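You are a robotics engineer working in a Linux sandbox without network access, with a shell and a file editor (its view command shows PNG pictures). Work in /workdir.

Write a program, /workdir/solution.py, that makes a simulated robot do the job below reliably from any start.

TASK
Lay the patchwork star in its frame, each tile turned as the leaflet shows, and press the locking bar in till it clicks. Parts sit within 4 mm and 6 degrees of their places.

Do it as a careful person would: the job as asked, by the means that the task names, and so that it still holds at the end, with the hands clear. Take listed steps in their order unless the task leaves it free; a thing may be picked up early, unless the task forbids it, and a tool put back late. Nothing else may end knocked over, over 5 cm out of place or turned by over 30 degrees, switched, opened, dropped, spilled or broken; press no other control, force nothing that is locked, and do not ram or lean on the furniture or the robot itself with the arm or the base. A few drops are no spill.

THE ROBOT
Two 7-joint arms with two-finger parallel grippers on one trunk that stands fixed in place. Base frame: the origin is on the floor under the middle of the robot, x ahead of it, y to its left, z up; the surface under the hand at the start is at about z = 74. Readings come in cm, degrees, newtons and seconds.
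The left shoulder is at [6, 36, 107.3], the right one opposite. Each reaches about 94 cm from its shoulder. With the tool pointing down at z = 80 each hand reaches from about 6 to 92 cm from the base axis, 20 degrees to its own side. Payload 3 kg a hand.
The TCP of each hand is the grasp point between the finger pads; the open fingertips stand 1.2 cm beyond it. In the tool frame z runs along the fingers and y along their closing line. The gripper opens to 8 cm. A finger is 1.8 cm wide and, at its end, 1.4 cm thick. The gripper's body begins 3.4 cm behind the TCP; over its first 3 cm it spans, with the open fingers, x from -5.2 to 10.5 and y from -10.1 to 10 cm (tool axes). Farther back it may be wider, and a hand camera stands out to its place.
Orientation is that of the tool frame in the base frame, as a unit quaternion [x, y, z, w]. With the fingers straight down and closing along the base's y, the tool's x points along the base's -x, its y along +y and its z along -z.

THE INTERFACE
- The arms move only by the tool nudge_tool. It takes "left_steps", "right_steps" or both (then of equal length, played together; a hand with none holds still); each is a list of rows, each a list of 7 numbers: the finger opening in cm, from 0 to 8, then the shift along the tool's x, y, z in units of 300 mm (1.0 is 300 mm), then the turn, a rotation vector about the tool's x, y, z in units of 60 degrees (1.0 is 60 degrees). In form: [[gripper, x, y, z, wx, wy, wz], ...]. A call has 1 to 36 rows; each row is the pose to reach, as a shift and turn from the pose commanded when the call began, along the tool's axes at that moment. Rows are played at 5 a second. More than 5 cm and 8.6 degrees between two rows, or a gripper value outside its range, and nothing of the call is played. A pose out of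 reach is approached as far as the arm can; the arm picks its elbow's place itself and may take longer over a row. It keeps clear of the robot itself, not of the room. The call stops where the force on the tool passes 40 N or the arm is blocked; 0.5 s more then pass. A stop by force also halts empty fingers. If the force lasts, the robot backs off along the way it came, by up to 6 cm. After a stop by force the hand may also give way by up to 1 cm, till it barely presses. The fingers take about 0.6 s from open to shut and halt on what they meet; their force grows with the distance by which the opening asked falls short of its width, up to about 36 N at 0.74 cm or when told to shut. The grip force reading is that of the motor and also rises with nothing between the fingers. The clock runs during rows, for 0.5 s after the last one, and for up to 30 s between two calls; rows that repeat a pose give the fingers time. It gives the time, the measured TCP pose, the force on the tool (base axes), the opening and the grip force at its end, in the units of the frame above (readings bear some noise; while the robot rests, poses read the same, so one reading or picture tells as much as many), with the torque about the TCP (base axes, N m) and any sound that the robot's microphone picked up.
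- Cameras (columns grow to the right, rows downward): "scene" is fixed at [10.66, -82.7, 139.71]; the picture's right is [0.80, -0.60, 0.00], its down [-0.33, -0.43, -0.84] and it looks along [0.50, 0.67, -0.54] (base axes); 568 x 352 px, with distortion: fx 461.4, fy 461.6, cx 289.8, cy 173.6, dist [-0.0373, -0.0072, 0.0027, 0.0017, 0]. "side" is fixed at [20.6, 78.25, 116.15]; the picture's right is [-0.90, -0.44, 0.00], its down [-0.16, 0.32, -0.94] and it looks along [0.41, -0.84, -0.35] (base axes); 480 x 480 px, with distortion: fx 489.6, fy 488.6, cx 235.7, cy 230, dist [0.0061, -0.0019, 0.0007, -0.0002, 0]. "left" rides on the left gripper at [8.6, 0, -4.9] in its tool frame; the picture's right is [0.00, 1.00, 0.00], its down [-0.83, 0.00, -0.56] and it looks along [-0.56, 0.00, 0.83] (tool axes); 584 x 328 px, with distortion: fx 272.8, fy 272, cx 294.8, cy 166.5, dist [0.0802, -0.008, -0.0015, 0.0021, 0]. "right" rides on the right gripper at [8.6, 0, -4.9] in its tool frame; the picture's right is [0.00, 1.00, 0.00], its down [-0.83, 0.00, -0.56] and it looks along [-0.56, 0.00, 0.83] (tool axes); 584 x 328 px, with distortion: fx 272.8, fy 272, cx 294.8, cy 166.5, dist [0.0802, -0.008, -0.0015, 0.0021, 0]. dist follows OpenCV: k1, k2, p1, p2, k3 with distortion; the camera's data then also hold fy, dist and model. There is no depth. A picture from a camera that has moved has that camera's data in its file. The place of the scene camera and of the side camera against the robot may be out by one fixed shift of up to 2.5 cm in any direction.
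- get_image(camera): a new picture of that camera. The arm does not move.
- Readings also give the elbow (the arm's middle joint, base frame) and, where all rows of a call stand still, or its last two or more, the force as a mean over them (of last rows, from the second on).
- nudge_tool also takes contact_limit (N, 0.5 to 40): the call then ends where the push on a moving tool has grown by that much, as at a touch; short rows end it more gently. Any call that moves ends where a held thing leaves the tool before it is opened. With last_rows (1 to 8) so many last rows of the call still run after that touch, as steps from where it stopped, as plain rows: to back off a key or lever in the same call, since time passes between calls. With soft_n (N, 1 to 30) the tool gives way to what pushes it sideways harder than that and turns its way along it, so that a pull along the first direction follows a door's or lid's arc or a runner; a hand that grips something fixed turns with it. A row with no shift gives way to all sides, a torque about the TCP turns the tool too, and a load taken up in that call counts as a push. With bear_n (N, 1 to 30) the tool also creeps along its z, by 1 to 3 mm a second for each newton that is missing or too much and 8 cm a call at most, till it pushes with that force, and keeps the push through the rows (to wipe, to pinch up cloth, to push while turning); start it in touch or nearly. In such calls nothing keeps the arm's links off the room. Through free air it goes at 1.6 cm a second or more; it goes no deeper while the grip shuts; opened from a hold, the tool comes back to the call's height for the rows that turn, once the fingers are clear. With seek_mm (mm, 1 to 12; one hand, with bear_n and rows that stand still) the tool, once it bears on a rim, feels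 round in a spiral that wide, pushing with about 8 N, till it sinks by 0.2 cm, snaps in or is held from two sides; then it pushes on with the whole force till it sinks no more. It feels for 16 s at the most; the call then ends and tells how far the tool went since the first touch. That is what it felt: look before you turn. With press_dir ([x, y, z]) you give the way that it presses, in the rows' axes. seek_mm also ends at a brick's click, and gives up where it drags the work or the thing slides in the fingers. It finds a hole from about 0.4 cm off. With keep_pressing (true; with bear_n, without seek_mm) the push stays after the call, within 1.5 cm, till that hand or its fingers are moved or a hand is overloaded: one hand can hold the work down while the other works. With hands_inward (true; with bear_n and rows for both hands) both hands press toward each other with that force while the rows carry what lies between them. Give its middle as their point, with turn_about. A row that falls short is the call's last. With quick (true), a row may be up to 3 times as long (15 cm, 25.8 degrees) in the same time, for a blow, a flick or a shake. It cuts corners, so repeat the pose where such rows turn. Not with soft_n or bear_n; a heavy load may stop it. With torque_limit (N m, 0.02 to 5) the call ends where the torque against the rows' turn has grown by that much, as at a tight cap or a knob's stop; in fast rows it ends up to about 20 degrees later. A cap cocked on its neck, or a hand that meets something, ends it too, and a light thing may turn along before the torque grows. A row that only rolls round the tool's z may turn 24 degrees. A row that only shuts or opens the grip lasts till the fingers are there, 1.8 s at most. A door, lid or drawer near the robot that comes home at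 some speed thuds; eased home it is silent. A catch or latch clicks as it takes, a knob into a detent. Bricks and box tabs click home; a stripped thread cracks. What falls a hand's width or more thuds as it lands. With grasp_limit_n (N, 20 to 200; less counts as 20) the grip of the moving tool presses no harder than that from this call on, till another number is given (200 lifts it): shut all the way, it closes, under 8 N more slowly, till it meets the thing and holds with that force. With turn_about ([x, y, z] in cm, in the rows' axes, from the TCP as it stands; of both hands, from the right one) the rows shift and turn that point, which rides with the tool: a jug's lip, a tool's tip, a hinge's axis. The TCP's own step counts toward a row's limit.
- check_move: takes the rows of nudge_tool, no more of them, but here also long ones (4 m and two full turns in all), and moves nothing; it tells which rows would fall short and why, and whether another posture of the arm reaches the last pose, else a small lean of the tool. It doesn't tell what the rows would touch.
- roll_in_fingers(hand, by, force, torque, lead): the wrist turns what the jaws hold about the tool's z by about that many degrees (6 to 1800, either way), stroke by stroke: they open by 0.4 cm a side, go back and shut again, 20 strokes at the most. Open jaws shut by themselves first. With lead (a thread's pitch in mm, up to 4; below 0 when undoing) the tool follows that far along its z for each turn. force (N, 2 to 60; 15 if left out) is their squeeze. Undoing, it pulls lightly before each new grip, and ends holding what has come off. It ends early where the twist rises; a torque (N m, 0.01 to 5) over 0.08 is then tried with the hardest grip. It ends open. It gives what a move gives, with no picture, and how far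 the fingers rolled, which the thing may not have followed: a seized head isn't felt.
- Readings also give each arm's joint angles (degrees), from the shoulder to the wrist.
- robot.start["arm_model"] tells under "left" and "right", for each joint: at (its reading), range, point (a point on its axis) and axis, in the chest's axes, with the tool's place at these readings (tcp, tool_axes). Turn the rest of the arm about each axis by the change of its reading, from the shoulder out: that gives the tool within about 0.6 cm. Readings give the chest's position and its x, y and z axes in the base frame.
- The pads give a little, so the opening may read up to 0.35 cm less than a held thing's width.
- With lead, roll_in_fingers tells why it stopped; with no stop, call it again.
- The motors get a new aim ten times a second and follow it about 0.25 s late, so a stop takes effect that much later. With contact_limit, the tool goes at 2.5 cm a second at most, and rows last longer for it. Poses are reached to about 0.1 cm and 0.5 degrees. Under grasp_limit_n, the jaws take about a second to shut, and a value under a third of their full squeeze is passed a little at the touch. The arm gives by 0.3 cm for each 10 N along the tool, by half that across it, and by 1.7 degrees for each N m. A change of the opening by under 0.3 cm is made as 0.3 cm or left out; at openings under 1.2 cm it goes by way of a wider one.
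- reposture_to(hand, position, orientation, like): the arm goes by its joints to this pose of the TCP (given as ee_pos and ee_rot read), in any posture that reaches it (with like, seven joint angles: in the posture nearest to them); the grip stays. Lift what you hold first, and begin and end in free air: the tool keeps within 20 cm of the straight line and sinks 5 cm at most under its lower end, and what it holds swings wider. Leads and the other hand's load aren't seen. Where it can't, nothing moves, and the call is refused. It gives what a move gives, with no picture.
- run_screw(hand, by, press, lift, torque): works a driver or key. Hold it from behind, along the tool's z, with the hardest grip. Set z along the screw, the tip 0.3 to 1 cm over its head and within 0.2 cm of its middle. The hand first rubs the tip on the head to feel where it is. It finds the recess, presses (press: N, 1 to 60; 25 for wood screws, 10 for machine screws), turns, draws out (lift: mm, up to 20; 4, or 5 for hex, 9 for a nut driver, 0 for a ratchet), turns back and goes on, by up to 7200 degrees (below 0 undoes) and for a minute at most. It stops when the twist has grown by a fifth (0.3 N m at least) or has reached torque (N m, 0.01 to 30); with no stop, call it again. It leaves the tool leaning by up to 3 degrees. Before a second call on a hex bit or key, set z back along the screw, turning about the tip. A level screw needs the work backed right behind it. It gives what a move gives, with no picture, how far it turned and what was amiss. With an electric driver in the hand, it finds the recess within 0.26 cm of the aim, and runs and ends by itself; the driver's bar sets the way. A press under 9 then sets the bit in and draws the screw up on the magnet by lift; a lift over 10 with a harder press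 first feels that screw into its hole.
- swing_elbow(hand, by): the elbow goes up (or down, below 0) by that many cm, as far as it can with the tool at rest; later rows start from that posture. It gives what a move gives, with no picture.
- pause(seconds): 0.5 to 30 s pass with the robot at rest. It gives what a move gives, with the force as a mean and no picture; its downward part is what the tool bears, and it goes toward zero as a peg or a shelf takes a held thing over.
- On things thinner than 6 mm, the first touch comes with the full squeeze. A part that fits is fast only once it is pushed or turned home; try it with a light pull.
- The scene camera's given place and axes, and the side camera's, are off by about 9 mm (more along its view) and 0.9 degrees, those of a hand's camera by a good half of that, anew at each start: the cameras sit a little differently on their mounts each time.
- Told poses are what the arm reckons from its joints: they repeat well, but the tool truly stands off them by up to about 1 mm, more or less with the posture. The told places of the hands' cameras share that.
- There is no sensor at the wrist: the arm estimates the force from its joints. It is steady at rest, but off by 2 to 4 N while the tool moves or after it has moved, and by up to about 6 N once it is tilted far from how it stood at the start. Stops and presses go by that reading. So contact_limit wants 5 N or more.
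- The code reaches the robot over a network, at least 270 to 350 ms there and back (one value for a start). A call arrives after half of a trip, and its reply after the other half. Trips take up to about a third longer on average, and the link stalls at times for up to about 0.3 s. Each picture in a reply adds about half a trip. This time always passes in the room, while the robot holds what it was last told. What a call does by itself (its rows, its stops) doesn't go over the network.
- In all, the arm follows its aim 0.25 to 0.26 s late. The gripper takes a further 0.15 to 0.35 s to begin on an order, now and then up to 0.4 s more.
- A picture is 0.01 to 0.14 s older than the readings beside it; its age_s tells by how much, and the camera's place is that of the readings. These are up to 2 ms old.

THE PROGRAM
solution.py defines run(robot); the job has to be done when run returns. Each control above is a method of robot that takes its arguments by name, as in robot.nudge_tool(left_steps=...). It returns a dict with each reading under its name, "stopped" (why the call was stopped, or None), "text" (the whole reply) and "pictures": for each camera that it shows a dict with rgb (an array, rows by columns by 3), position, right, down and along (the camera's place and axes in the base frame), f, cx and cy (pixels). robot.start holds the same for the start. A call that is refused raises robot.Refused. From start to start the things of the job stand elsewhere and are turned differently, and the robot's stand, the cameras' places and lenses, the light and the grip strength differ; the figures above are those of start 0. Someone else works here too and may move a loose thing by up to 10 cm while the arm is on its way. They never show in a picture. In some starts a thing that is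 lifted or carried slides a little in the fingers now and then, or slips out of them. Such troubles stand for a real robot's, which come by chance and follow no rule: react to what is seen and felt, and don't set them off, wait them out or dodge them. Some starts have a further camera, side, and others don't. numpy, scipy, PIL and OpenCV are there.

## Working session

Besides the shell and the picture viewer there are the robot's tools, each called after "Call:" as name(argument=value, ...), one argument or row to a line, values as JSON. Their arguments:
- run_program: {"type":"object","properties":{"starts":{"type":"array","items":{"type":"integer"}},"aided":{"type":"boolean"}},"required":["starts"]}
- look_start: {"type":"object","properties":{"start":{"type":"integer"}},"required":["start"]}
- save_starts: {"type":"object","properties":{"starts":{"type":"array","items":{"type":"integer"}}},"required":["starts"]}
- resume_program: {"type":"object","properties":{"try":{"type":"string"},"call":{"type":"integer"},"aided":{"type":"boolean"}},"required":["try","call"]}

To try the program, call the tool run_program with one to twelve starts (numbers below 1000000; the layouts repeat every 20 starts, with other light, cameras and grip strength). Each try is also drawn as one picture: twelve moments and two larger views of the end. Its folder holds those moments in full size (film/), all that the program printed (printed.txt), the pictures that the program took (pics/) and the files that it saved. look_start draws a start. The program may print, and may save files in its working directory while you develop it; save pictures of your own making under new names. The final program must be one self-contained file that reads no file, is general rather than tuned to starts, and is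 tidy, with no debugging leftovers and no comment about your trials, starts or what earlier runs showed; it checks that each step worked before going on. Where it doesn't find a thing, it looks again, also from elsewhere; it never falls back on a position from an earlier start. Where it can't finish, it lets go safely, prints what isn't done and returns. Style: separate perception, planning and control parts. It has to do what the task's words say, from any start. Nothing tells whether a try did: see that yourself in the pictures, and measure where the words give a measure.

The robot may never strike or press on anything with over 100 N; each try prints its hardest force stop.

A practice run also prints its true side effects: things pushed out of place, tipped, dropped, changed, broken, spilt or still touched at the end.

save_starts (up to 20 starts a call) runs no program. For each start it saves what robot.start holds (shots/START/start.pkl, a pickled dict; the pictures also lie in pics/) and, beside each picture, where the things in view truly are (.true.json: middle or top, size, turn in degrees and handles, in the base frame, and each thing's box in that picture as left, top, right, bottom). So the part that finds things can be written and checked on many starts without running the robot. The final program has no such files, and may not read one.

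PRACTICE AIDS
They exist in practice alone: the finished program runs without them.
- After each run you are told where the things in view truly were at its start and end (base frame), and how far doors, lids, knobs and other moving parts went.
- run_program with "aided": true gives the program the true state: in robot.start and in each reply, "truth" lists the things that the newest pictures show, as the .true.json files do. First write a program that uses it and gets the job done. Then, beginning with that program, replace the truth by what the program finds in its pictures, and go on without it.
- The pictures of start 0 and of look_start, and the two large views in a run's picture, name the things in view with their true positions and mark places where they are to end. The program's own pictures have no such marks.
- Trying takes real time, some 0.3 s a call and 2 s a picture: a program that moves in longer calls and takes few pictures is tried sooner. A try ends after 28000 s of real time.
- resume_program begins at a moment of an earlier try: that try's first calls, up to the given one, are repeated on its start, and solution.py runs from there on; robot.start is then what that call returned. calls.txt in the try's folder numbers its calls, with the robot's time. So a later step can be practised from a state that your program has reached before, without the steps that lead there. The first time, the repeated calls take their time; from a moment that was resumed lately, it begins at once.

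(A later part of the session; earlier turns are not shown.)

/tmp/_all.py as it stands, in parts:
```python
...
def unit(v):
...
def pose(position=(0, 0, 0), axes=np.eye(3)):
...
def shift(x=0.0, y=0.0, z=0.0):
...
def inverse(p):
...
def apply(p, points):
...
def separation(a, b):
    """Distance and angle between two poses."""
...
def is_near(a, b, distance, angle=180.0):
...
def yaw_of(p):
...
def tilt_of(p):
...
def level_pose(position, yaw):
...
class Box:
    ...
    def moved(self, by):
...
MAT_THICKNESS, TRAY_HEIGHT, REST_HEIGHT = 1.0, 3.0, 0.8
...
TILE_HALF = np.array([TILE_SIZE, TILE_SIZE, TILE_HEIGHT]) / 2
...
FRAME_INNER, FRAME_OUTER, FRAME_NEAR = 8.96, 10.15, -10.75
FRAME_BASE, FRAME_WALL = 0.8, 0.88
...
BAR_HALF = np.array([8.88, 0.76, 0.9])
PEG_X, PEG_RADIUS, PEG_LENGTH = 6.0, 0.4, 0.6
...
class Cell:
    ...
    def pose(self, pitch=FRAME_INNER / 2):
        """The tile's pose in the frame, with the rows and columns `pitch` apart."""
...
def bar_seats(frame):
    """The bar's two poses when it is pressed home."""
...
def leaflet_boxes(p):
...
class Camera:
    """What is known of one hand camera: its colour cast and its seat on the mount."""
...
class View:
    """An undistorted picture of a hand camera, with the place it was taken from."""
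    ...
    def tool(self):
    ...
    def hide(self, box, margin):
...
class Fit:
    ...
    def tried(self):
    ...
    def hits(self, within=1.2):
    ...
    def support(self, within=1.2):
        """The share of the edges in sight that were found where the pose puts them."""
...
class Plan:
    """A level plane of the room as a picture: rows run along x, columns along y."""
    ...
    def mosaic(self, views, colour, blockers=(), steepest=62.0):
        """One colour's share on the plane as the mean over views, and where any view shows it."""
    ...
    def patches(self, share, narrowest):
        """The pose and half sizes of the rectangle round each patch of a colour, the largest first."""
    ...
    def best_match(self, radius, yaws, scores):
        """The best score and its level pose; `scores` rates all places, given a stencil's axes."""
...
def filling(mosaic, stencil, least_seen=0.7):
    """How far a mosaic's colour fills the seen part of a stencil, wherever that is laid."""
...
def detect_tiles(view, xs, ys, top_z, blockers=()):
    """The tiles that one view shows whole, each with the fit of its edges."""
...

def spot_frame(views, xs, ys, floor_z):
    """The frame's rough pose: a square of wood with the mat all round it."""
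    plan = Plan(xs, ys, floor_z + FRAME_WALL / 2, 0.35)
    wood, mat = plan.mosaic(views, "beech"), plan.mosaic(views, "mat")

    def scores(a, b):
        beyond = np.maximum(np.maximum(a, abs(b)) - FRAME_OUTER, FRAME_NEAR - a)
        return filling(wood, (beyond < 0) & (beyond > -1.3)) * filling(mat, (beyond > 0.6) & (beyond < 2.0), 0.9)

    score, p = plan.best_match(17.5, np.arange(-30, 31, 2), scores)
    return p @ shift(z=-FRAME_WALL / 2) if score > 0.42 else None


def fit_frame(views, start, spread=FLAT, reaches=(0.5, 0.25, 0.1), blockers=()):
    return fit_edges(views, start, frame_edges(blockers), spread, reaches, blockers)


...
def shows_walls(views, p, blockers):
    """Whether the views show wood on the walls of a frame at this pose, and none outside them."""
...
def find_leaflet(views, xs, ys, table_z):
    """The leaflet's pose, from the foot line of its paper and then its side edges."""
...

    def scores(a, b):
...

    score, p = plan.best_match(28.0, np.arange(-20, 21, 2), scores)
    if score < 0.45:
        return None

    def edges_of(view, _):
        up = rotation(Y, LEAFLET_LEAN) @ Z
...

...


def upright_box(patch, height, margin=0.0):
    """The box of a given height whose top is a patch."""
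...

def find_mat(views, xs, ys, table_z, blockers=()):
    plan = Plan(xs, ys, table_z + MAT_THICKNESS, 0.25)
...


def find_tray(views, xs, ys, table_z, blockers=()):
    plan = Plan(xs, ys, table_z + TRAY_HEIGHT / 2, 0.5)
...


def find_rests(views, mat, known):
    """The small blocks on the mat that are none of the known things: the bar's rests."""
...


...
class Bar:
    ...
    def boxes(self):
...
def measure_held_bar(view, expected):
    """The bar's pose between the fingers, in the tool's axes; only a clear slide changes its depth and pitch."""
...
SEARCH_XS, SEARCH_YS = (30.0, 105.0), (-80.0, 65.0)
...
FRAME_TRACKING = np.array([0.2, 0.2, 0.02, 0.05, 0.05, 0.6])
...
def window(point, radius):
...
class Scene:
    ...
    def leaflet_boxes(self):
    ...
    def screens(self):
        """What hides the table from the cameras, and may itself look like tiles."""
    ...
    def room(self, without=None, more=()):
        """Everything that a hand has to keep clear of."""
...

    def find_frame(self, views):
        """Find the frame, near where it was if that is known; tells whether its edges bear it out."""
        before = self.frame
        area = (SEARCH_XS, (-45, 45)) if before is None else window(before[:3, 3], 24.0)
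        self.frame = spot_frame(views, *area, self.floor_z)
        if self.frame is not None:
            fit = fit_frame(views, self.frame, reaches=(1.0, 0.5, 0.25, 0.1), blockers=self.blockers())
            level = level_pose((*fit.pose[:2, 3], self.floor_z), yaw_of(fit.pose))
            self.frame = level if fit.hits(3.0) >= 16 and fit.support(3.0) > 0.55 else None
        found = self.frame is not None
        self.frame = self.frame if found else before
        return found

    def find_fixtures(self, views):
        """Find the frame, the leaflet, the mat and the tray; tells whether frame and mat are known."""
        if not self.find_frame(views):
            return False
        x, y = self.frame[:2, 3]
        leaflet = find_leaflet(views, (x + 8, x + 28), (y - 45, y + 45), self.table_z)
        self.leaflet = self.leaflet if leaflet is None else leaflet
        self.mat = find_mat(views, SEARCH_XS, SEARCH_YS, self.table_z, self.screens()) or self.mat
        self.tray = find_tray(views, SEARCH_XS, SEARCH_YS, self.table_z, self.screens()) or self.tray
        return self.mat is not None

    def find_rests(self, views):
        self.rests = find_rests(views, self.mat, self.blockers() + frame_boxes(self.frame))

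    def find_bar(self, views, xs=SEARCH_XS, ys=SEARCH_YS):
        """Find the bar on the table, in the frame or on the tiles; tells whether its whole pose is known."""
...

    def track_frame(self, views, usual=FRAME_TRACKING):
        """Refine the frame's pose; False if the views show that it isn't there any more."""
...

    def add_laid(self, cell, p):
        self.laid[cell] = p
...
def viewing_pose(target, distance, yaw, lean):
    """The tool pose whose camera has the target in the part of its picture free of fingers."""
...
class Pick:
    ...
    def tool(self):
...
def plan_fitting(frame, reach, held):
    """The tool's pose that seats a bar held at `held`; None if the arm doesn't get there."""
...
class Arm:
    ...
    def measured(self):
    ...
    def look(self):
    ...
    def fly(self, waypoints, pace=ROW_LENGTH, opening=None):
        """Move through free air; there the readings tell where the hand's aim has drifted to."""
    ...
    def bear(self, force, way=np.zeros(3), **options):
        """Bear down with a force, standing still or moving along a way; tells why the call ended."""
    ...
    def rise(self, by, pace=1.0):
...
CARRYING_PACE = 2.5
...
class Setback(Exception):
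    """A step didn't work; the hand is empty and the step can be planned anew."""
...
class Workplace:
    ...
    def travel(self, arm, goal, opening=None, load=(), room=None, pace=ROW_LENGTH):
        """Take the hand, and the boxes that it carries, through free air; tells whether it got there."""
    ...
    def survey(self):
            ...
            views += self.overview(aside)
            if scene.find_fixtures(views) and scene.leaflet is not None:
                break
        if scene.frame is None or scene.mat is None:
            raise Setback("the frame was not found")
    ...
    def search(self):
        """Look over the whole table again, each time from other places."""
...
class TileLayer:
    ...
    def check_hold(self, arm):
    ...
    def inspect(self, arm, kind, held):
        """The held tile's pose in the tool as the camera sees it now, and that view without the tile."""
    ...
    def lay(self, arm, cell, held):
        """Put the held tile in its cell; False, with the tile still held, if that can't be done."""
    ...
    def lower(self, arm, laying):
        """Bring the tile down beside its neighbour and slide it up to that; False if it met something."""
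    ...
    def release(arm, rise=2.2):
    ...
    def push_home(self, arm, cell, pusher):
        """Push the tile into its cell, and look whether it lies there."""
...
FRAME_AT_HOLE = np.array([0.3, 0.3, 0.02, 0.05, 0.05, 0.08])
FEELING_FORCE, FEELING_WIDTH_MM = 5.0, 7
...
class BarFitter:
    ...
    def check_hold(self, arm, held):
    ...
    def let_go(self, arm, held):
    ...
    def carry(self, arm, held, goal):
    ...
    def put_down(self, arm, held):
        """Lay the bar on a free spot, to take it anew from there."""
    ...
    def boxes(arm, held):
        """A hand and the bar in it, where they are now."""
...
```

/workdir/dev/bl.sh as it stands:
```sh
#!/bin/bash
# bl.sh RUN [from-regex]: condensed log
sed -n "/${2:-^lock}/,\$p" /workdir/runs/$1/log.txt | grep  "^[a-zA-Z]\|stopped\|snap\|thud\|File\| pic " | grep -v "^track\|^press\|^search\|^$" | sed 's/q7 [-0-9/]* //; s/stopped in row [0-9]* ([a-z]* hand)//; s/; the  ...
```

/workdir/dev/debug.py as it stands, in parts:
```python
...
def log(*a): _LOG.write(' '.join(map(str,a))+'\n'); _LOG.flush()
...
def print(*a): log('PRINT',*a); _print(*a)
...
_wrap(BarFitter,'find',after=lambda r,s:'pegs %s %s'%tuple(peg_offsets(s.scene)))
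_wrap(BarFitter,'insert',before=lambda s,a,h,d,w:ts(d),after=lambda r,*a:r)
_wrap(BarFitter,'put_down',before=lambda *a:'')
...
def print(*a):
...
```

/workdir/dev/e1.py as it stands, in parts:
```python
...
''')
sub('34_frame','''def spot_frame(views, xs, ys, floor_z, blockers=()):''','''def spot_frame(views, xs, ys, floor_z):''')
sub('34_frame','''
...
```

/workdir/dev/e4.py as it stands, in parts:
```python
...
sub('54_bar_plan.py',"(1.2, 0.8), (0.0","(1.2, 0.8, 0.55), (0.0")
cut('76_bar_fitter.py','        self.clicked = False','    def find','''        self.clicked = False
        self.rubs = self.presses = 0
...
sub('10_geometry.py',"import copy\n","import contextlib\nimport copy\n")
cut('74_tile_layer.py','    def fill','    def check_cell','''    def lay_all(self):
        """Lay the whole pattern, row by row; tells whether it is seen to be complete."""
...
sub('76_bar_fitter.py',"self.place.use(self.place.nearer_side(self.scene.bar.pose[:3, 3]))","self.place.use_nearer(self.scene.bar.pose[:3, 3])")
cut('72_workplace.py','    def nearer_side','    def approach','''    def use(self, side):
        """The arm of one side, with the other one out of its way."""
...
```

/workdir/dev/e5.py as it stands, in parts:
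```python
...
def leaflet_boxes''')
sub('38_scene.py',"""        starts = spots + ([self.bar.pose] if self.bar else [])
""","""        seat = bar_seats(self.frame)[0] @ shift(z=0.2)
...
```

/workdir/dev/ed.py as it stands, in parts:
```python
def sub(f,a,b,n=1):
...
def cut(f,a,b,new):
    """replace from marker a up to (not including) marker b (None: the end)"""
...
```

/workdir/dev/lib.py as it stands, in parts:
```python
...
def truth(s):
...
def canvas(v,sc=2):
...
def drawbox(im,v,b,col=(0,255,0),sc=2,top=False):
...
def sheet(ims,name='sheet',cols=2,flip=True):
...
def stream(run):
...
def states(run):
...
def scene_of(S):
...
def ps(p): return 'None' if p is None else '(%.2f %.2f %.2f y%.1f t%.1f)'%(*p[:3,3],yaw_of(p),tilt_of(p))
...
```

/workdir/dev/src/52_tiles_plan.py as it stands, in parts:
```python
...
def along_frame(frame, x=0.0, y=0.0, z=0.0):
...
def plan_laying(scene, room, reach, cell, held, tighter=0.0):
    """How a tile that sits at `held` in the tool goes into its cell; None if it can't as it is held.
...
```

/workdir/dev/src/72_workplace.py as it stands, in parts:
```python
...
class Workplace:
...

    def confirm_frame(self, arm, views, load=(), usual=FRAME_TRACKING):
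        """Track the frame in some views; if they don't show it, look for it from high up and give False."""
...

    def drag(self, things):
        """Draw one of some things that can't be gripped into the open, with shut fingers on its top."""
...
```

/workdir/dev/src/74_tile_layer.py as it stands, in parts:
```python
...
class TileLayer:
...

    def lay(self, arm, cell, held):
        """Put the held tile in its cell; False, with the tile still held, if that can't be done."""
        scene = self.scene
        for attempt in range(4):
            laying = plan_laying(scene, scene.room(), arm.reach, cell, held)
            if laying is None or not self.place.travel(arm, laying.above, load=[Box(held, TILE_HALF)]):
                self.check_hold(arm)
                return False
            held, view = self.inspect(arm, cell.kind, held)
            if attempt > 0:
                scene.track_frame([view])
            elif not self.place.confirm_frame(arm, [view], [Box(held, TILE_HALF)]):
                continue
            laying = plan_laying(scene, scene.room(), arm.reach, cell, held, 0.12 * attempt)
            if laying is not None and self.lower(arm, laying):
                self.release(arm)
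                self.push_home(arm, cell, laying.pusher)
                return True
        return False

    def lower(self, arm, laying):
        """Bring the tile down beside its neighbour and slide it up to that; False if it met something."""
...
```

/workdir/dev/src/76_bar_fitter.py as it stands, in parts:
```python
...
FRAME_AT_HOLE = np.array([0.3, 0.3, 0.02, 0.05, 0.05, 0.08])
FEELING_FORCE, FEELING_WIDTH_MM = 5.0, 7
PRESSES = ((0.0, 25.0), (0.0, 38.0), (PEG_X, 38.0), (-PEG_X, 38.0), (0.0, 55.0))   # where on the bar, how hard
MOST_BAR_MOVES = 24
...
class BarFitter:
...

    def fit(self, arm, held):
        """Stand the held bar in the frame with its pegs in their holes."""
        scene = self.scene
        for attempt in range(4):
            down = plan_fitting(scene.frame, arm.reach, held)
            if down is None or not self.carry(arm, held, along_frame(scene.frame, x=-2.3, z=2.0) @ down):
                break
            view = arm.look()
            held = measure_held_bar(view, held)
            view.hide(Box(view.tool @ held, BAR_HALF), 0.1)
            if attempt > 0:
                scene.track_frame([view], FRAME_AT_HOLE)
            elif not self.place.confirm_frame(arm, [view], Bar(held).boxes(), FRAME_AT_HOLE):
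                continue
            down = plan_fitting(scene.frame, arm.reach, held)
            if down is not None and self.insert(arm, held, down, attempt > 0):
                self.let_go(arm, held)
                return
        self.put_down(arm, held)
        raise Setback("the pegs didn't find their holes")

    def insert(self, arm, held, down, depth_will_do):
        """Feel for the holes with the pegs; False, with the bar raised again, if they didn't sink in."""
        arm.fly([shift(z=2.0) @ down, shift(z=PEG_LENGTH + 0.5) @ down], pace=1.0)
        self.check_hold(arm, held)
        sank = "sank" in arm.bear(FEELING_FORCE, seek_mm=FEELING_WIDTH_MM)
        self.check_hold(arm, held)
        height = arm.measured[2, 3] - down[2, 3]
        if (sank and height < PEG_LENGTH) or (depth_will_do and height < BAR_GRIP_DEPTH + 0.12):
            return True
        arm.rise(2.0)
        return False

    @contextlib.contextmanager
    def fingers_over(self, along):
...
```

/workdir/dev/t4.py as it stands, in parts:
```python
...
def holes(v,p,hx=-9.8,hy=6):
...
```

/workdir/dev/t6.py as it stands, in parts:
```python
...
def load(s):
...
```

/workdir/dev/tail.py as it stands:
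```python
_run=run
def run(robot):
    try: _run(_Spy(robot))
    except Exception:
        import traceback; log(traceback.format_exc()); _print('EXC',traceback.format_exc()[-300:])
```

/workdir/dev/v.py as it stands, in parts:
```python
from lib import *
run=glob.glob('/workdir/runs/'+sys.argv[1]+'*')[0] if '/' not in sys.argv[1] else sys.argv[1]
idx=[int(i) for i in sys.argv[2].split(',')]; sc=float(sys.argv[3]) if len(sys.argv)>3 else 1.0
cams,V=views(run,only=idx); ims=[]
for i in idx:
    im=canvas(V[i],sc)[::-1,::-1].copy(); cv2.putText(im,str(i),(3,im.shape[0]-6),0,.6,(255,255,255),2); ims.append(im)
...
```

```bash
cd /workdir/dev && cat > e2.py <<'E'
from ed import *
cut('34_frame','def spot_frame','def fit_frame','''def spot_frame(views, xs, ys, floor_z):
    """The frame's rough pose: a square of its size with the mat all round it."""
    plan = Plan(xs, ys, floor_z + FRAME_WALL / 2, 0.35)
    grey, seen = plan.mosaic(views, "mat")

    def scores(a, b):
        beyond = np.maximum(np.maximum(a, abs(b)) - FRAME_OUTER, FRAME_NEAR - a)
        rim, surround = (beyond < 0) & (beyond > -1.3), (beyond > 0.6) & (beyond < 2.0)
        return filling((seen - grey, seen), rim) * filling((grey, seen), surround, 0.9)

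    score, p = plan.best_match(17.5, np.arange(-30, 31, 2), scores)
    return p @ shift(z=-FRAME_WALL / 2) if score > 0.52 else None


''')
sub('34_frame','''    if score < 0.45:
        return None

    def edges_of(view, _):''','''    if score < 0.3:
        return None

    def edges_of(view, _):''')
cut('34_frame','def find_mat','def find_tray','''def find_mat(views, xs, ys, table_z, frame, blockers=()):
    """The largest grey patch, taken to run on under the frame."""
    plan = Plan(xs, ys, table_z + MAT_THICKNESS, 0.25)
    grey, _ = plan.mosaic(views, "mat", blockers, 50.0)
    under_frame = (abs(apply(inverse(frame), plan.points))[..., :2] < (3.0, FRAME_OUTER + 3.0)).all(-1)
    return upright_box(next(plan.patches(np.maximum(grey, under_frame), 0.6)), MAT_THICKNESS)


''')
cut('38_scene','    def find_frame','    def find_rests','''    def find_frame(self, views):
        """Find the frame anew; tells whether its edges bear it out, and else leaves it as it was known."""
        before, self.frame = self.frame, spot_frame(views, SEARCH_XS, SEARCH_YS, self.floor_z)
        if self.frame is not None:
            fit = fit_frame(views, self.frame, reaches=(1.0, 0.5, 0.25, 0.1), blockers=self.blockers())
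            if fit.hits(3.0) >= 16 and fit.support(3.0) > 0.55 and is_near(fit.pose, self.frame, 2.5, 8.0):
                self.frame = self.on_floor(fit.pose)
                return True
        self.frame = before
        return False

    def on_floor(self, p):
        return level_pose((*p[:2, 3], self.floor_z), yaw_of(p))

    def find_fixtures(self, views):
        """Find the frame, the leaflet, the mat and the tray; tells whether the first two were found."""
        if not self.find_frame(views):
            return False
        x, y = self.frame[:2, 3]
        leaflet = find_leaflet(views, (x + 8, x + 28), (y - 45, y + 45), self.table_z)
        self.leaflet = self.leaflet if leaflet is None else leaflet
        self.mat = find_mat(views, SEARCH_XS, SEARCH_YS, self.table_z, self.frame, self.screens())
        self.tray = find_tray(views, SEARCH_XS, SEARCH_YS, self.table_z, self.screens()) or self.tray
        return leaflet is not None

''')
cut('38_scene','    def track_frame','    def add_laid','''    def track_frame(self, views, spread=FRAME_TRACKING):
        """Refine the frame's pose; False if the views show that it isn't about there any more."""
        start, blockers = self.on_floor(self.frame), self.blockers()
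        fit = fit_frame(views, start, spread, (0.3, 0.12), blockers)
        if fit.tried() < 8:
            return shows_walls(views, start, blockers)
        if fit.support() <= 0.6:
            fit = max((fit_frame(views, shift(x, y) @ start, 2 * spread, (0.5, 0.25, 0.12), blockers)
                       for x, y in itertools.product((0.0, -0.5, 0.5), repeat=2)), key=Fit.hits)
        if fit.support() > 0.6 and is_near(fit.pose, start, 1.5, 5.0) and shows_walls(views, fit.pose, blockers):
            self.frame = self.on_floor(fit.pose)
            return True
        return False

''')
sub('72_workplace','''            if scene.find_fixtures(views) and scene.leaflet is not None:
                break
        if scene.frame is None or scene.mat is None:''','''            if scene.find_fixtures(views):
                break
        if scene.frame is None:''')
E
python3 e2.py; python3 t45.py | head -6; grep -c "track_frame -> False" ../runs/019*/log.txt ../runs/022*/log.txt; cat > t46.py <<'E'
# replay all track_frame calls on single views
from lib import *
import re
for run in sys.argv[1:]:
    L=open(run+'/log.txt').read().split('\n'); ST={n:s for n,w,s in states(run)}; S=stream(run)
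    st=None; last=None; fr=None; out=[]; held=None; n=0; prev=''
    for l in L:
        if ' pic ' in l: last=int(l.split()[2])
        if 'STATE #' in l: st=ST[int(l.split('#')[1].split()[0])]; fr=st['frame']
        if l.startswith('measure_held'):
            nums=[float(x) for x in re.findall(r'-?\d+\.\d*',l)]
            if len(nums)>=9:
                z,x=unit(np.array(nums[3:6])),unit(np.array(nums[6:9])); held=pose(nums[:3],np.column_stack([x,np.cross(z,x),z]))
        if l.startswith('track_frame') and st:
            nums=[float(x) for x in re.findall(r'-?\d+\.\d*',l)]; res=level_pose(nums[:3],nums[3])
            c,p,g,k=S[last]; cam=Camera(); cam.correction=k; cam.greys=list(st['arms'][c][3]); v=View(p,cam,g)
            sc=scene_of(st); sc.frame=fr; spread=FRAME_TRACKING
            if prev.startswith('measure_held_bar'): v.hide(Box(v.tool@held,BAR_HALF),0.1); spread=FRAME_AT_HOLE
            elif prev.startswith('measure_held'): v.hide(Box(v.tool@held,TILE_HALF),0.2)
            if len(sc.laid)==16 and sc.bar and not prev.startswith('measure_held_bar'): sc.bar=Bar(bar_seats(fr)[0])
            ok=sc.track_frame([v],spread); n+=1
            if not ok or 'False' in l or separation(sc.frame,res)[0]>0.12: out.append('  pic %d %s new %s %s old %s'%(last,prev[:16],ok,ps(sc.frame),l[15:]))
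            fr=res
        prev=l
    print(run,n); print('\n'.join(out),flush=True)
E
python3 t46.py ../runs/022_start{23,29,31,33,34,35} > /tmp/a.txt & python3 t46.py ../runs/022_start{36,37,38,48,59} ../runs/019_start2{6,7} > /tmp/b.txt; wait; cat /tmp/a.txt /tmp/b.txt
```

```text
012_start12 16 0.67 0.22 | 0.67 0.26 | 0.93 0.37 | 0.93 0.37 | 0.79 0.32 True (67.37 -9.10 75.77 y0.5 t0.0)
012_start12 16 0.71 0.21 | 0.71 0.25 | 0.92 0.38 | 0.92 0.38 | 0.81 0.30 True (67.32 -9.09 75.77 y0.6 t0.0)
021_start39 1 0.82 0.31 | 0.82 0.31 | 0.92 0.46 | 0.92 0.46 | 0.87 0.39 True (62.25 1.25 75.82 y0.1 t0.0)
022_start29 14 0.71 0.22 | 0.71 0.26 | 0.91 0.37 | 0.91 0.37 | 0.81 0.31 True (67.33 -8.89 75.75 y0.1 t0.0)
022_start33 16 0.36 0.14 | 0.36 0.23 | 0.70 0.33 | 0.70 0.43 | 0.53 0.30 True (73.24 -0.55 75.81 y5.5 t0.0)
022_start37 15 0.74 0.20 | 0.74 0.24 | 0.93 0.37 | 0.93 0.37 | 0.83 0.29 True (62.28 -3.85 75.80 y0.5 t0.0)
../runs/019_start20/log.txt:0
../runs/019_start21/log.txt:0
../runs/019_start22/log.txt:0
../runs/019_start24/log.txt:0
../runs/019_start25/log.txt:0
../runs/019_start26/log.txt:0
../runs/019_start27/log.txt:0
../runs/019_start28/log.txt:0
../runs/019_start30/log.txt:0
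../runs/019_start39/log.txt:12
../runs/022_start23/log.txt:0
../runs/022_start29/log.txt:1
../runs/022_start31/log.txt:0
../runs/022_start32/log.txt:1
../runs/022_start33/log.txt:6
../runs/022_start34/log.txt:0
../runs/022_start35/log.txt:4
../runs/022_start36/log.txt:1
../runs/022_start37/log.txt:0
../runs/022_start38/log.txt:2
../runs/022_start48/log.txt:0
../runs/022_start59/log.txt:1
../runs/022_start23 38

../runs/022_start29 46
  pic 109 measure_held_bar new True (66.96 -9.22 75.75 y0.2 t0.0) old True (65.96 -7.79 75.75 y8.9 t0.0)
  pic 112 find_bar -> True new False (65.96 -7.79 75.75 y8.9 t0.0) old False (65.96 -7.79 75.75 y8.9 t0.0)
  pic 119 find_bar -> True new False (66.89 -9.07 75.75 y1.2 t0.0) old True (66.58 -9.30 75.75 y2.0 t0.0)
../runs/022_start31 40

../runs/022_start33 45
  pic 93 measure_held_bar new True (66.82 -3.55 75.81 y0.2 t0.0) old False (67.27 -3.88 75.81 y0.2 t0.0)
  pic 94 measure_held_bar new True (66.81 -3.58 75.81 y0.2 t0.0) old True (68.35 4.32 75.81 y41.4 t0.0)
  pic 95 measure_held_bar new False (68.35 4.32 75.81 y41.4 t0.0) old False (68.35 4.32 75.81 y41.4 t0.0)
  pic 100 measure_held_bar new False (68.35 4.32 75.81 y41.4 t0.0) old False (68.35 4.32 75.81 y41.4 t0.0)
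  pic 103 measure_held_bar new False (68.35 4.32 75.81 y41.4 t0.0) old False (68.35 4.32 75.81 y41.4 t0.0)
  pic 106 find_bar -> True new False (68.35 4.32 75.81 y41.4 t0.0) old False (68.35 4.32 75.81 y41.4 t0.0)
  pic 114 find_bar -> True new True (73.38 -0.58 75.81 y5.1 t0.0) old True (73.11 -0.56 75.81 y5.6 t0.0)
  pic 118   #714 pic 118 r new False (73.13 -0.53 75.81 y5.6 t0.0) old False (73.13 -0.53 75.81 y5.6 t0.0)
../runs/022_start34 40
  pic 102 find_bar -> True new True (61.44 -3.85 75.80 y0.3 t0.0) old True (62.11 -3.84 75.80 y0.1 t0.0)
../runs/022_start35 49
  pic 82   #441 pic 82 ri new True (62.37 -8.92 75.78 y0.1 t0.0) old True (62.38 -9.38 75.78 y0.1 t0.0)
  pic 104 measure_held_bar new True (61.92 -8.48 75.78 y0.2 t0.0) old False (62.41 -8.97 75.78 y0.3 t0.0)
  pic 105 measure_held_bar new True (61.93 -8.48 75.78 y0.3 t0.0) old False (62.41 -8.97 75.78 y0.3 t0.0)
  pic 106 measure_held_bar new True (61.89 -8.49 75.78 y0.2 t0.0) old False (62.41 -8.97 75.78 y0.3 t0.0)
  pic 109 find_bar -> True new True (62.57 -9.21 75.78 y-0.5 t0.0) old True (62.41 -8.97 75.78 y0.3 t0.0)
  pic 113 find_bar -> True new True (62.60 -9.21 75.78 y-0.4 t0.0) old False (62.41 -8.97 75.78 y0.3 t0.0)
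  pic 118 find_bar -> True new False (62.41 -8.97 75.78 y0.3 t0.0) old True (61.86 -8.46 75.78 y-0.2 t0.0)
../runs/022_start36 42
  pic 99 measure_held_bar new True (71.94 1.42 75.71 y-0.4 t0.0) old False (72.27 1.08 75.71 y-0.3 t0.0)
../runs/022_start37 41
  pic 111 find_bar -> True new True (61.55 -3.95 75.80 y-0.2 t0.0) old True (62.26 -3.86 75.80 y0.4 t0.0)
../runs/022_start38 40
  pic 97 measure_held_bar new True (61.99 1.77 75.83 y-0.3 t0.0) old False (62.33 1.15 75.83 y0.1 t0.0)
  pic 100 find_bar -> True new True (61.80 1.67 75.83 y-0.7 t0.0) old False (62.33 1.15 75.83 y0.1 t0.0)
../runs/022_start48 41
  pic 98 find_bar -> True new True (62.36 -3.92 75.83 y-0.3 t0.0) old True (62.19 -3.83 75.83 y0.5 t0.0)
../runs/022_start59 48
  pic 102 measure_held_bar new True (61.92 1.77 75.74 y0.4 t0.0) old False (62.27 1.30 75.74 y0.4 t0.0)
  pic 103 measure_held_bar new True (61.93 1.75 75.74 y0.4 t0.0) old True (61.90 1.60 75.74 y-0.1 t0.0)
../runs/019_start26 38
  pic 95 measure_held_bar new True (67.19 -8.68 75.76 y0.1 t0.0) old True (67.13 -8.81 75.76 y-0.6 t0.0)
  pic 98 find_bar -> True new True (67.29 -8.69 75.76 y-1.8 t0.0) old True (67.06 -8.65 75.76 y-1.6 t0.0)
../runs/019_start27 38
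  pic 106 find_bar -> True new False (72.28 -3.97 75.75 y-0.2 t0.0) old True (72.09 -4.08 75.75 y-0.0 t0.0)Traceback (most recent call last):
  File "/workdir/dev/t45.py", line 28, in <module>
    print(name,' | '.join('%.2f %.2f'%(s[near<2].max(),s[near>12].max()) for s in R),flush=True)
    ~~~~~^^^^^^^^^^^^^^^^^^^^^^^^^^^^^^^^^^^^^^^^^^^^^^^^^^^^^^^^^^^^^^^^^^^^^^^^^^^^^^^^^^^^^^^
BrokenPipeError: [Errno 32] Broken pipe
Exception ignored on flushing sys.stdout:
BrokenPipeError: [Errno 32] Broken pipe
```

```bash
cd /workdir && for s in 35 59; do dev/bl.sh 022_start$s | cut -c1-170| head -50; echo; done; python3 dev/v.py runs/022_start35 103,104,105,106,107,108 1 3
```

```text
lock STATE #516
p98 p99 p100 find_bar -> True [ 60.73 -52.54  75.65] z-axis [0.45 0.88 0.15] x-axis [ 0.89 -0.44 -0.09]
find -> pegs [ 12.88 -41.13  -0.79] [  2.2  -47.77   0.25]
approach -> right bar (60.73 -52.54 75.65 y-22.2 t81.2) cost 9.9 open 3.1 grip [-7.75 -0.76  0.  ]
p101 p102 fit_presented_bar -> 29 0.97 [ 0.08 -0.16  0.11] [ 0.22 -0.03 -0.15]
fit STATE #549 [-3.   0.   1.7] z-axis [-0.  0. -1.] x-axis [ 1. -0. -0.]
p103 measure_held_bar -> [-3.01  0.    1.7 ] z-axis [-0.  0. -1.] x-axis [ 1. -0. -0.]
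insert (52.63 -6.01 78.38 y-90 t0)
insert -> False
p104 measure_held_bar -> [-3.02  0.    1.7 ] z-axis [-0.  0. -1.] x-axis [ 1. -0. -0.]
insert (52.63 -6.00 78.38 y-90 t0)
  #560 976s l (52.66 -6.09 80.20 y-90 t0) e [-0.33  0.6  -1.13] 1.4 F [-1.6 -1.7  1.1] gap 1.44/0.6 : it sank and bears again, or is held from two sides
insert -> False
p105 measure_held_bar -> [-3.01  0.    1.7 ] z-axis [-0.  0. -1.] x-axis [ 1. -0. -0.]
insert (52.63 -6.01 78.38 y-90 t0)
  #566 994s l (52.65 -6.01 80.11 y-90 t0) e [-0.79  0.02 -1.09] 1.2 F [-0.9  0.   2.7] gap 1.44/0.6 : it sank and bears again, or is held from two sides
insert -> False
p106 measure_held_bar -> [-3.02  0.    1.7 ] z-axis [-0.  0. -1.] x-axis [ 1. -0. -0.]
insert (52.63 -5.99 78.38 y-90 t0)
  #572 1012s l (52.63 -6.00 80.05 y-90 t0) e [-0.52  0.53 -1.17] 1.8 F [ 0.1 -1.5  0.2] gap 1.44/0.6 : it sank and bears again, or is held from two sides
insert -> True
p107 p108 p109 find_bar -> True [52.14 -8.41 77.11] z-axis [-0.05  0.04  1.  ] x-axis [ 0.01 -1.    0.04]
find -> pegs [-0.43  0.58  0.69] [-0.5   0.56  0.17]
approach -> right bar (52.14 -8.41 77.11 y-89.3 t3.6) cost 0.5 open 2.8 grip [4.5 0.  1.7]
p110 PRINT the locking bar: it was not under the hand
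p111 p112 p113 find_bar -> True [52.16 -8.4  77.14] z-axis [-0.07  0.04  1.  ] x-axis [ 0.01 -1.    0.04]
p114 p115 find -> pegs [0.22 0.01 0.71] [ 0.04 -0.01  0.2 ]
rub -6.0
  #608 1116s r (51.17 -14.43 79.98 y90 t0) e [-0.07 -0.12 -1.01] 0.3 F [1.4 0.  1.6] gap 0.00/0.0 : it sank and bears again, or is held from two sides
p116 p117 p118 find_bar -> True [52.15 -8.4  76.84] z-axis [-0.04  0.    1.  ] x-axis [-0.01 -1.   -0.  ]
find -> pegs [0.04 0.03 0.16] [0.11 0.03 0.16]
  #622 1159s r (51.20 -8.42 78.03 y90 t0) e [-0.    0.03  0.84] 0.5 F [-5.1 -0.7 21.2] gap 0.00/0.0  snap
p119 p120 p121 find_bar -> True [52.06 -8.42 76.72] z-axis [-0.02  0.    1.  ] x-axis [-0. -1.  0.]
find -> pegs [-0.02  0.01  0.05] [-0.05  0.01  0.03]
p122 review -> []
PRINT The star is laid and the bar has clicked home.

lock STATE #512
p96 p97 p98 find_bar -> True [ 66.62 -44.67  74.87] z-axis [-0.   -0.01 -1.  ] x-axis [ 1.   -0.08 -0.  ]
find -> pegs [ 19.81 -40.45   0.02] [  7.85 -51.44   0.05]
approach -> right bar (66.62 -44.67 74.87 y-38.8 t179.6) cost 7.5 open 2.8 grip [ 7.75 -0.   -0.9 ]
p99 p100 fit_presented_bar -> 32 0.89 [ 0.11  0.01 -0.09] [-0.05 -0.33  0.19]
fit STATE #546 [-1.5  0.   1.7] z-axis [-0.  0. -1.] x-axis [-1.  0.  0.]
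p101 measure_held_bar -> [-1.53  0.    1.7 ] z-axis [-0.  0. -1.] x-axis [-1.  0.  0.]
insert (52.50 2.77 78.34 y-90 t0)
insert -> False
p102 measure_held_bar -> [-1.49  0.    1.7 ] z-axis [-0.  0. -1.] x-axis [-1.  0.  0.]
insert (52.50 2.73 78.34 y-90 t0)
  #557 923s l (52.54 2.81 80.01 y-90 t0) e [-0.33  0.   -1.03] 0.4 F [1.7 0.8 0.3] gap 1.44/0.6 : it sank and bears again, or is held from two sides
insert -> False
p103 measure_held_bar -> [-1.48  0.    1.7 ] z-axis [-0.  0. -1.] x-axis [-1.  0.  0.]
insert (52.15 3.10 78.34 y-90 t0)
insert -> True
p104 p105 p106 find_bar -> True [51.82  1.77 76.81] z-axis [-0.02  0.    1.  ] x-axis [-0.01 -1.    0.  ]
find -> pegs [ 0.05 -0.    0.18] [ 0.01 -0.    0.16]
  #578 984s l (50.91 1.78 77.99 y-91 t0) e [ 0.   -0.01  0.85] 0.4 F [-5.1  4.5 21.3] gap 0.00/0.0  snap
p107 p108 p109 find_bar -> True [51.73  1.78 76.65] z-axis [-0.  0.  1.] x-axis [-0. -1.  0.]
find -> pegs [-0.03  0.02  0.04] [-0.09  0.02 -0.01]
p110 p111 measure_laid -> off [0.03 0.  ] 0.1
p112 measure_laid -> off [-0.09  0.05] 0.1
p113 measure_laid -> off [0.03 0.09] -0.2
review -> []
PRINT The star is laid and the bar has clicked home.
```

View /workdir/view/sheet.png

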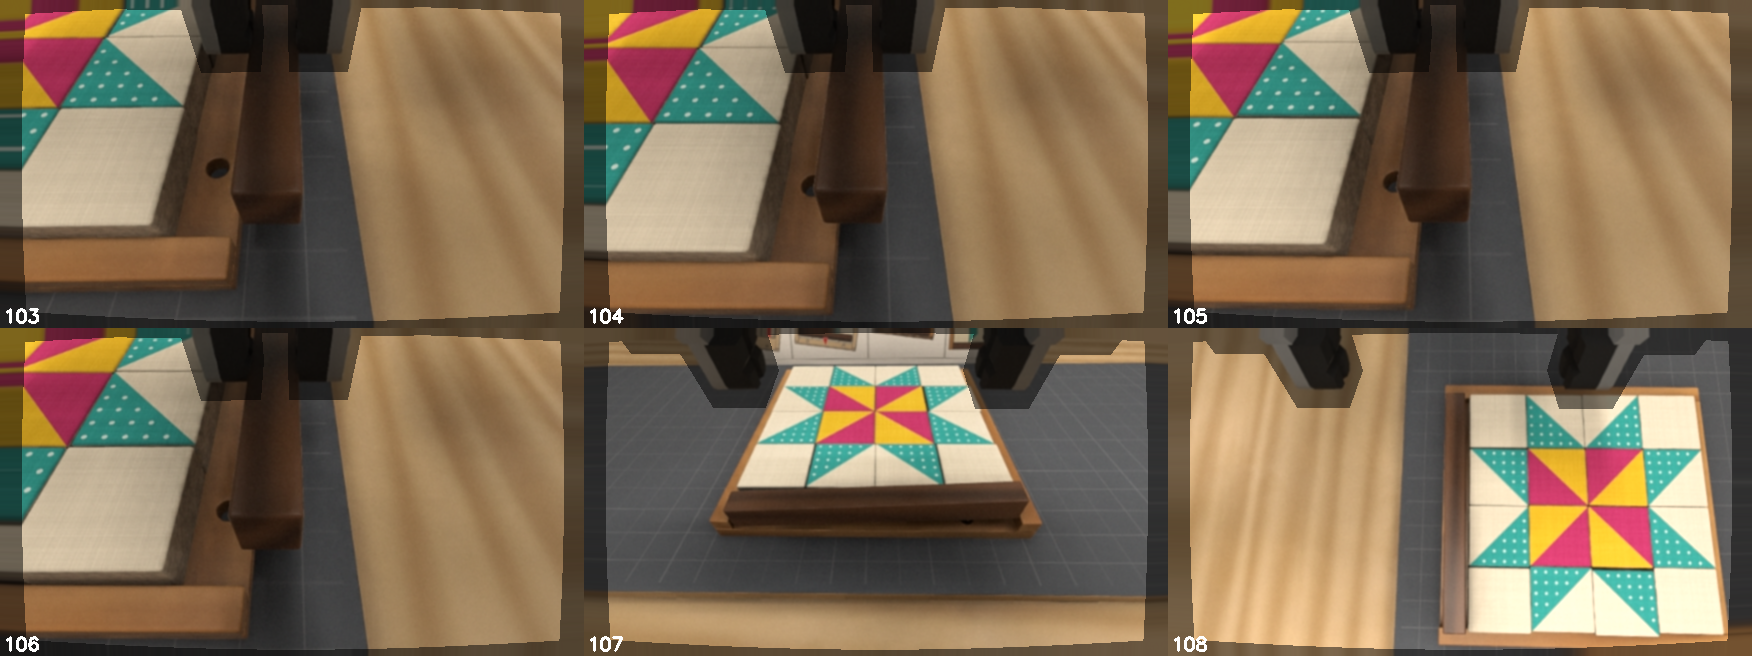

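```bash
cd /workdir/dev && cat > e3.py <<'E'
from ed import *
cut('72_workplace','    def confirm_frame','    def drag','''    def find_frame(self, arm, load=()):
        """Look for the frame from high up, past what the hand carries; tells whether it was found."""
        middle, views = self.scene.frame[:3, 3], []
        for aside in (8.0, -8.0):
            if self.travel(arm, viewing_pose(middle + aside * Y, 38.0, 0, 5), load=load, pace=CARRYING_PACE):
                views.append(arm.look())
                for box in load:
                    views[-1].hide(box.moved(views[-1].tool), 0.5)
        return self.scene.find_frame(views)

    def confirm_frame(self, arm, views):
        if not self.scene.track_frame(views):
            self.find_frame(arm)

''')
sub('72_workplace','''        scene.find_fixtures(views)
        scene.track_frame(views + close)
        scene.find_bar(views)
        scene.find_rests(views)
''','''        confirmed = scene.find_fixtures(views) and scene.track_frame(views + close)
        scene.find_bar(views)
        scene.find_rests(views)
        if not confirmed:
            self.search()
''')
cut('74_tile_layer','    def lay(self','    def lower','''    def lay(self, arm, cell, held):
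        """Put the held tile in its cell; False, with the tile still held, if that can't be done."""
        scene, just_found = self.scene, False
        for attempt in range(4):
            laying = plan_laying(scene, scene.room(), arm.reach, cell, held)
            if laying is None or not self.place.travel(arm, laying.above, load=[Box(held, TILE_HALF)]):
                break
            held, view = self.inspect(arm, cell.kind, held)
            if scene.track_frame([view]) or just_found:
                laying = plan_laying(scene, scene.room(), arm.reach, cell, held, 0.12 * attempt)
                if laying is not None and self.lower(arm, laying):
                    self.release(arm)
                    self.push_home(arm, cell, laying.pusher)
                    return True
            just_found = self.place.find_frame(arm, [Box(held, TILE_HALF)])
        self.check_hold(arm)
        return False

''')
cut('76_bar_fitter','    def fit(self','    @contextlib','''    def fit(self, arm, held):
        """Stand the held bar in the frame with its pegs in their holes."""
        scene, just_found = self.scene, False
        for attempt in range(4):
            down = plan_fitting(scene.frame, arm.reach, held)
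            if down is None or not self.carry(arm, held, along_frame(scene.frame, x=-2.3, z=2.0) @ down):
                break
            view = arm.look()
            held = measure_held_bar(view, held)
            view.hide(Box(view.tool @ held, BAR_HALF), 0.1)
            if scene.track_frame([view], FRAME_AT_HOLE) or just_found:
                down = plan_fitting(scene.frame, arm.reach, held)
                if down is not None and self.insert(arm, held, down, PEGS_SUNK + 0.06 * attempt):
                    self.let_go(arm, held)
                    return
            just_found = self.place.find_frame(arm, Bar(held).boxes())
        self.put_down(arm, held)
        raise Setback("the pegs didn't find their holes")

    def insert(self, arm, held, down, sunk):
        """Set the pegs on their holes, and feel round unless they sink in; if they stay out, raise the bar."""
        arm.fly([shift(z=2.0) @ down, shift(z=PEG_LENGTH + 0.5) @ down], pace=1.0)
        for feeling in ({}, {"seek_mm": FEELING_WIDTH_MM}):
            self.check_hold(arm, held)
            arm.bear(FEELING_FORCE, **feeling)
            if arm.measured[2, 3] - down[2, 3] < sunk:
                return True
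        arm.rise(2.0)
        return False

''')
sub('76_bar_fitter','''FEELING_FORCE, FEELING_WIDTH_MM = 5.0, 7
''','''FEELING_FORCE, FEELING_WIDTH_MM = 7.0, 6
PEGS_SUNK = PEG_LENGTH - 0.03   # the bar's height over its seat below which the pegs are in their holes
''')
E
python3 e3.py; cat build.sh; grep -n "def plan_laying" -A48 src/52_tiles_plan.py; grep -c "lower\|insert" debug.py; grep "STATE" ../runs/022_start{33,35,59}/log.txt | grep "fit\|lock" | cut -c1-70
```

```text
#!/bin/bash
# build.sh [extra files...]  -> solution.py
cd /workdir
cat dev/src/*.py "$@" | python3 -c "import sys; print(sys.stdin.read().rstrip())" > solution.py
python3 -m py_compile solution.py && wc -l solution.py
47:def plan_laying(scene, room, reach, cell, held, tighter=0.0):
48-    """How a tile that sits at `held` in the tool goes into its cell; None if it can't as it is held.
49-
50-    The last tile of a row shoves the others together, so as to clear the wall, the more the tighter.
51-    """
52-    frame, seat = scene.frame, cell.pose(LAY_PITCH)
53-    slide_height, shove = (FRAME_WALL + 0.25, 0.08 + tighter) if cell.column == 3 else (0.35, 0.0)
54-    for quarter in (0, 90, 180, 270) if cell.kind == "plain" else (0,):
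55-        down = frame @ shift(-LAY_SHORT, shove, 0.03) @ seat @ turn(Z, quarter) @ inverse(held)
56-        if abs(down[:3, 1] @ frame[:3, 0]) < math.cos(math.radians(5)):
57-            continue
58-        above = along_frame(frame, y=-LAY_ASIDE, z=TILE_HEIGHT + CARRY_CLEARANCE) @ down
59-        pusher = pusher_pose(frame, down, seat[:3, 3], X)
60-        behind = along_frame(frame, x=-LAY_SHORT - 0.6) @ pusher
61-        if (all(reach.allows(p) for p in (above, down, pusher))
62-                and Solids(hand_boxes(RELEASE_OPENING)).gap(room, down) > 0.1
63-                and Solids(hand_boxes(0)).gap(room, behind) > LEAST_GAP):
64-            beside = shift(z=slide_height) @ down
65-            return Laying(above, [along_frame(frame, y=-LAY_ASIDE) @ beside, beside, down], pusher)
66-    return None
67-
68-
69-@dataclass
70-class Pick:
71-    """One way for one arm to grip a tile or the bar."""
72-    side: str
73-    thing: object
74-    grip: np.ndarray       # the tool's pose in the thing's axes
75-    opening: float = WIDE_OPEN
76-    cost: float = 0.0
77-
78-    @property
79-    def tool(self):
80-        return self.thing.pose @ self.grip
81-
82-    @property
83-    def hover(self):
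84-        return self.tool @ shift(z=-HOVER)
85-
86-    def assess(self, room, reach):
87-        """Choose the opening and rate the grip; False if the hand doesn't get there."""
88-        if not (reach.allows(self.tool) and reach.allows(self.hover)):
89-            return False
90-        width = 2 * abs(self.grip[:3, 1]) @ self.thing.half
91-        for play in (1.3, 0.7):
92-            self.opening = min(width + play, WIDE_OPEN)
93-            hand = Solids(hand_boxes(self.opening))
94-            gap = hand.gap(room, self.tool)
95-            if gap > LEAST_GAP and all(hand.gap(room, self.tool @ shift(z=-k)) > LEAST_GAP for k in (1.5, HOVER)):
1
../runs/022_start33/log.txt:lock STATE #486
../runs/022_start33/log.txt:fit STATE #521 [-1.5  0.   1.7] z-axis [-0
../runs/022_start33/log.txt:fit STATE #579 [-1.5  0.   1.7] z-axis [-0
../runs/022_start33/log.txt:fit STATE #659 [-4.5  0.   1.7] z-axis [-0
../runs/022_start35/log.txt:lock STATE #516
../runs/022_start35/log.txt:fit STATE #549 [-3.   0.   1.7] z-axis [-0
../runs/022_start59/log.txt:lock STATE #512
../runs/022_start59/log.txt:fit STATE #546 [-1.5  0.   1.7] z-axis [-0
```

```bash
cd /workdir/dev && sed -i "s/_wrap(BarFitter,'insert',before=lambda s,a,h,d,w:ts(d)/_wrap(BarFitter,'insert',before=lambda s,a,h,d,w:ts(d)/" debug.py && echo "_wrap(Workplace,'find_frame',after=lambda r,s,*a:'%s %s'%(r,ps(s.scene.frame)))" >> debug.py && ./build.sh dev/debug.py dev/tail.py && cat > t47.py <<'E'
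from lib import *
for f in sorted(glob.glob('/tmp/surv_*.pk')):
    S,st=pickle.load(open(f,'rb')); s=int(f.split('start')[1][:-3])
    if s in(32,) or '020' in f: continue
    T=[t for t in truth(s) if 'tile' in t['name']]; P=np.array([t['centre'] for t in T])
    L=np.array([p[:3,3] for k,p in st['loose']])
    extra=[k+ps(p) for k,p in st['loose'] if np.linalg.norm(P-p[:3,3],axis=1).min()>0.8]
    miss=[(t['name'],t['centre']) for t in T if np.linalg.norm(L-t['centre'],axis=1).min()>0.8]
    if extra or miss: print(f[10:-3],len(T),len(L),extra,miss)
E
python3 t47.py
```

```text
2746 solution.py
012_start16 16 17 ['pinwheel(85.60 42.18 77.03 y-109.8 t5.4)', 'plain(89.87 -16.81 75.87 y90.6 t38.7)'] [('pinwheel tile', [86.5, 42.2, 75.9])]
019_start26 16 17 ['plain(86.09 -28.78 74.90 y3.3 t49.6)'] []
019_start30 16 15 [] [('plain tile', [44.8, -12.8, 74.9])]
022_start35 16 17 ['plain(80.98 -26.31 75.24 y85.1 t53.2)'] []
022_start36 16 17 ['plain(86.85 -16.72 78.46 y80.0 t33.3)', 'pinwheel(85.70 42.05 76.79 y-109.5 t5.3)'] [('pinwheel tile', [86.5, 42.2, 75.9])]
022_start48 16 17 ['plain(79.29 -22.13 76.06 y75.0 t41.1)'] []
```

```bash
cd /workdir/dev && cat > t48.py <<'E'
from lib import *
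ims=[]
for n in ('019_start26','022_start35','022_start36','022_start48','019_start30'):
    S,st=pickle.load(open('/tmp/surv_%s.pk'%n,'rb')); cams={'left':Camera(),'right':Camera()}
    for k in cams: cams[k].correction=st['arms'][k][2]
    V=[View(p,cams[c],g) for c,p,g,k in S]; sc=scene_of(st)
    if n=='019_start30':
        for i in (0,4):
            im=canvas(V[i],1); drawbox(im,V[i],Box(shift(44.8,-12.8,74.9),TILE_HALF),sc=1); ims.append(im)
        continue
    g=[t for t in sc.loose if tilt_of(t.pose)>30][0]
    for i,v in enumerate(V):
        for t,f in detect_tiles(v,*window(g.pose[:3,3],12),sc.tile_top_z,sc.screens()):
            if is_near(t.pose,g.pose,3) :
                im=canvas(v,1); drawbox(im,v,t.box(),sc=1); ims.append(im); print(n,i,ps(t.pose),f.hits(),f.support())
                for b in sc.leaflet_boxes(): drawbox(im,v,b,(255,0,0),sc=1)
sheet(ims,cols=3)
E
python3 t48.py
```

```text
022_start35 7 (80.71 -26.46 75.53 y85.2 t53.8) 14 0.875
```

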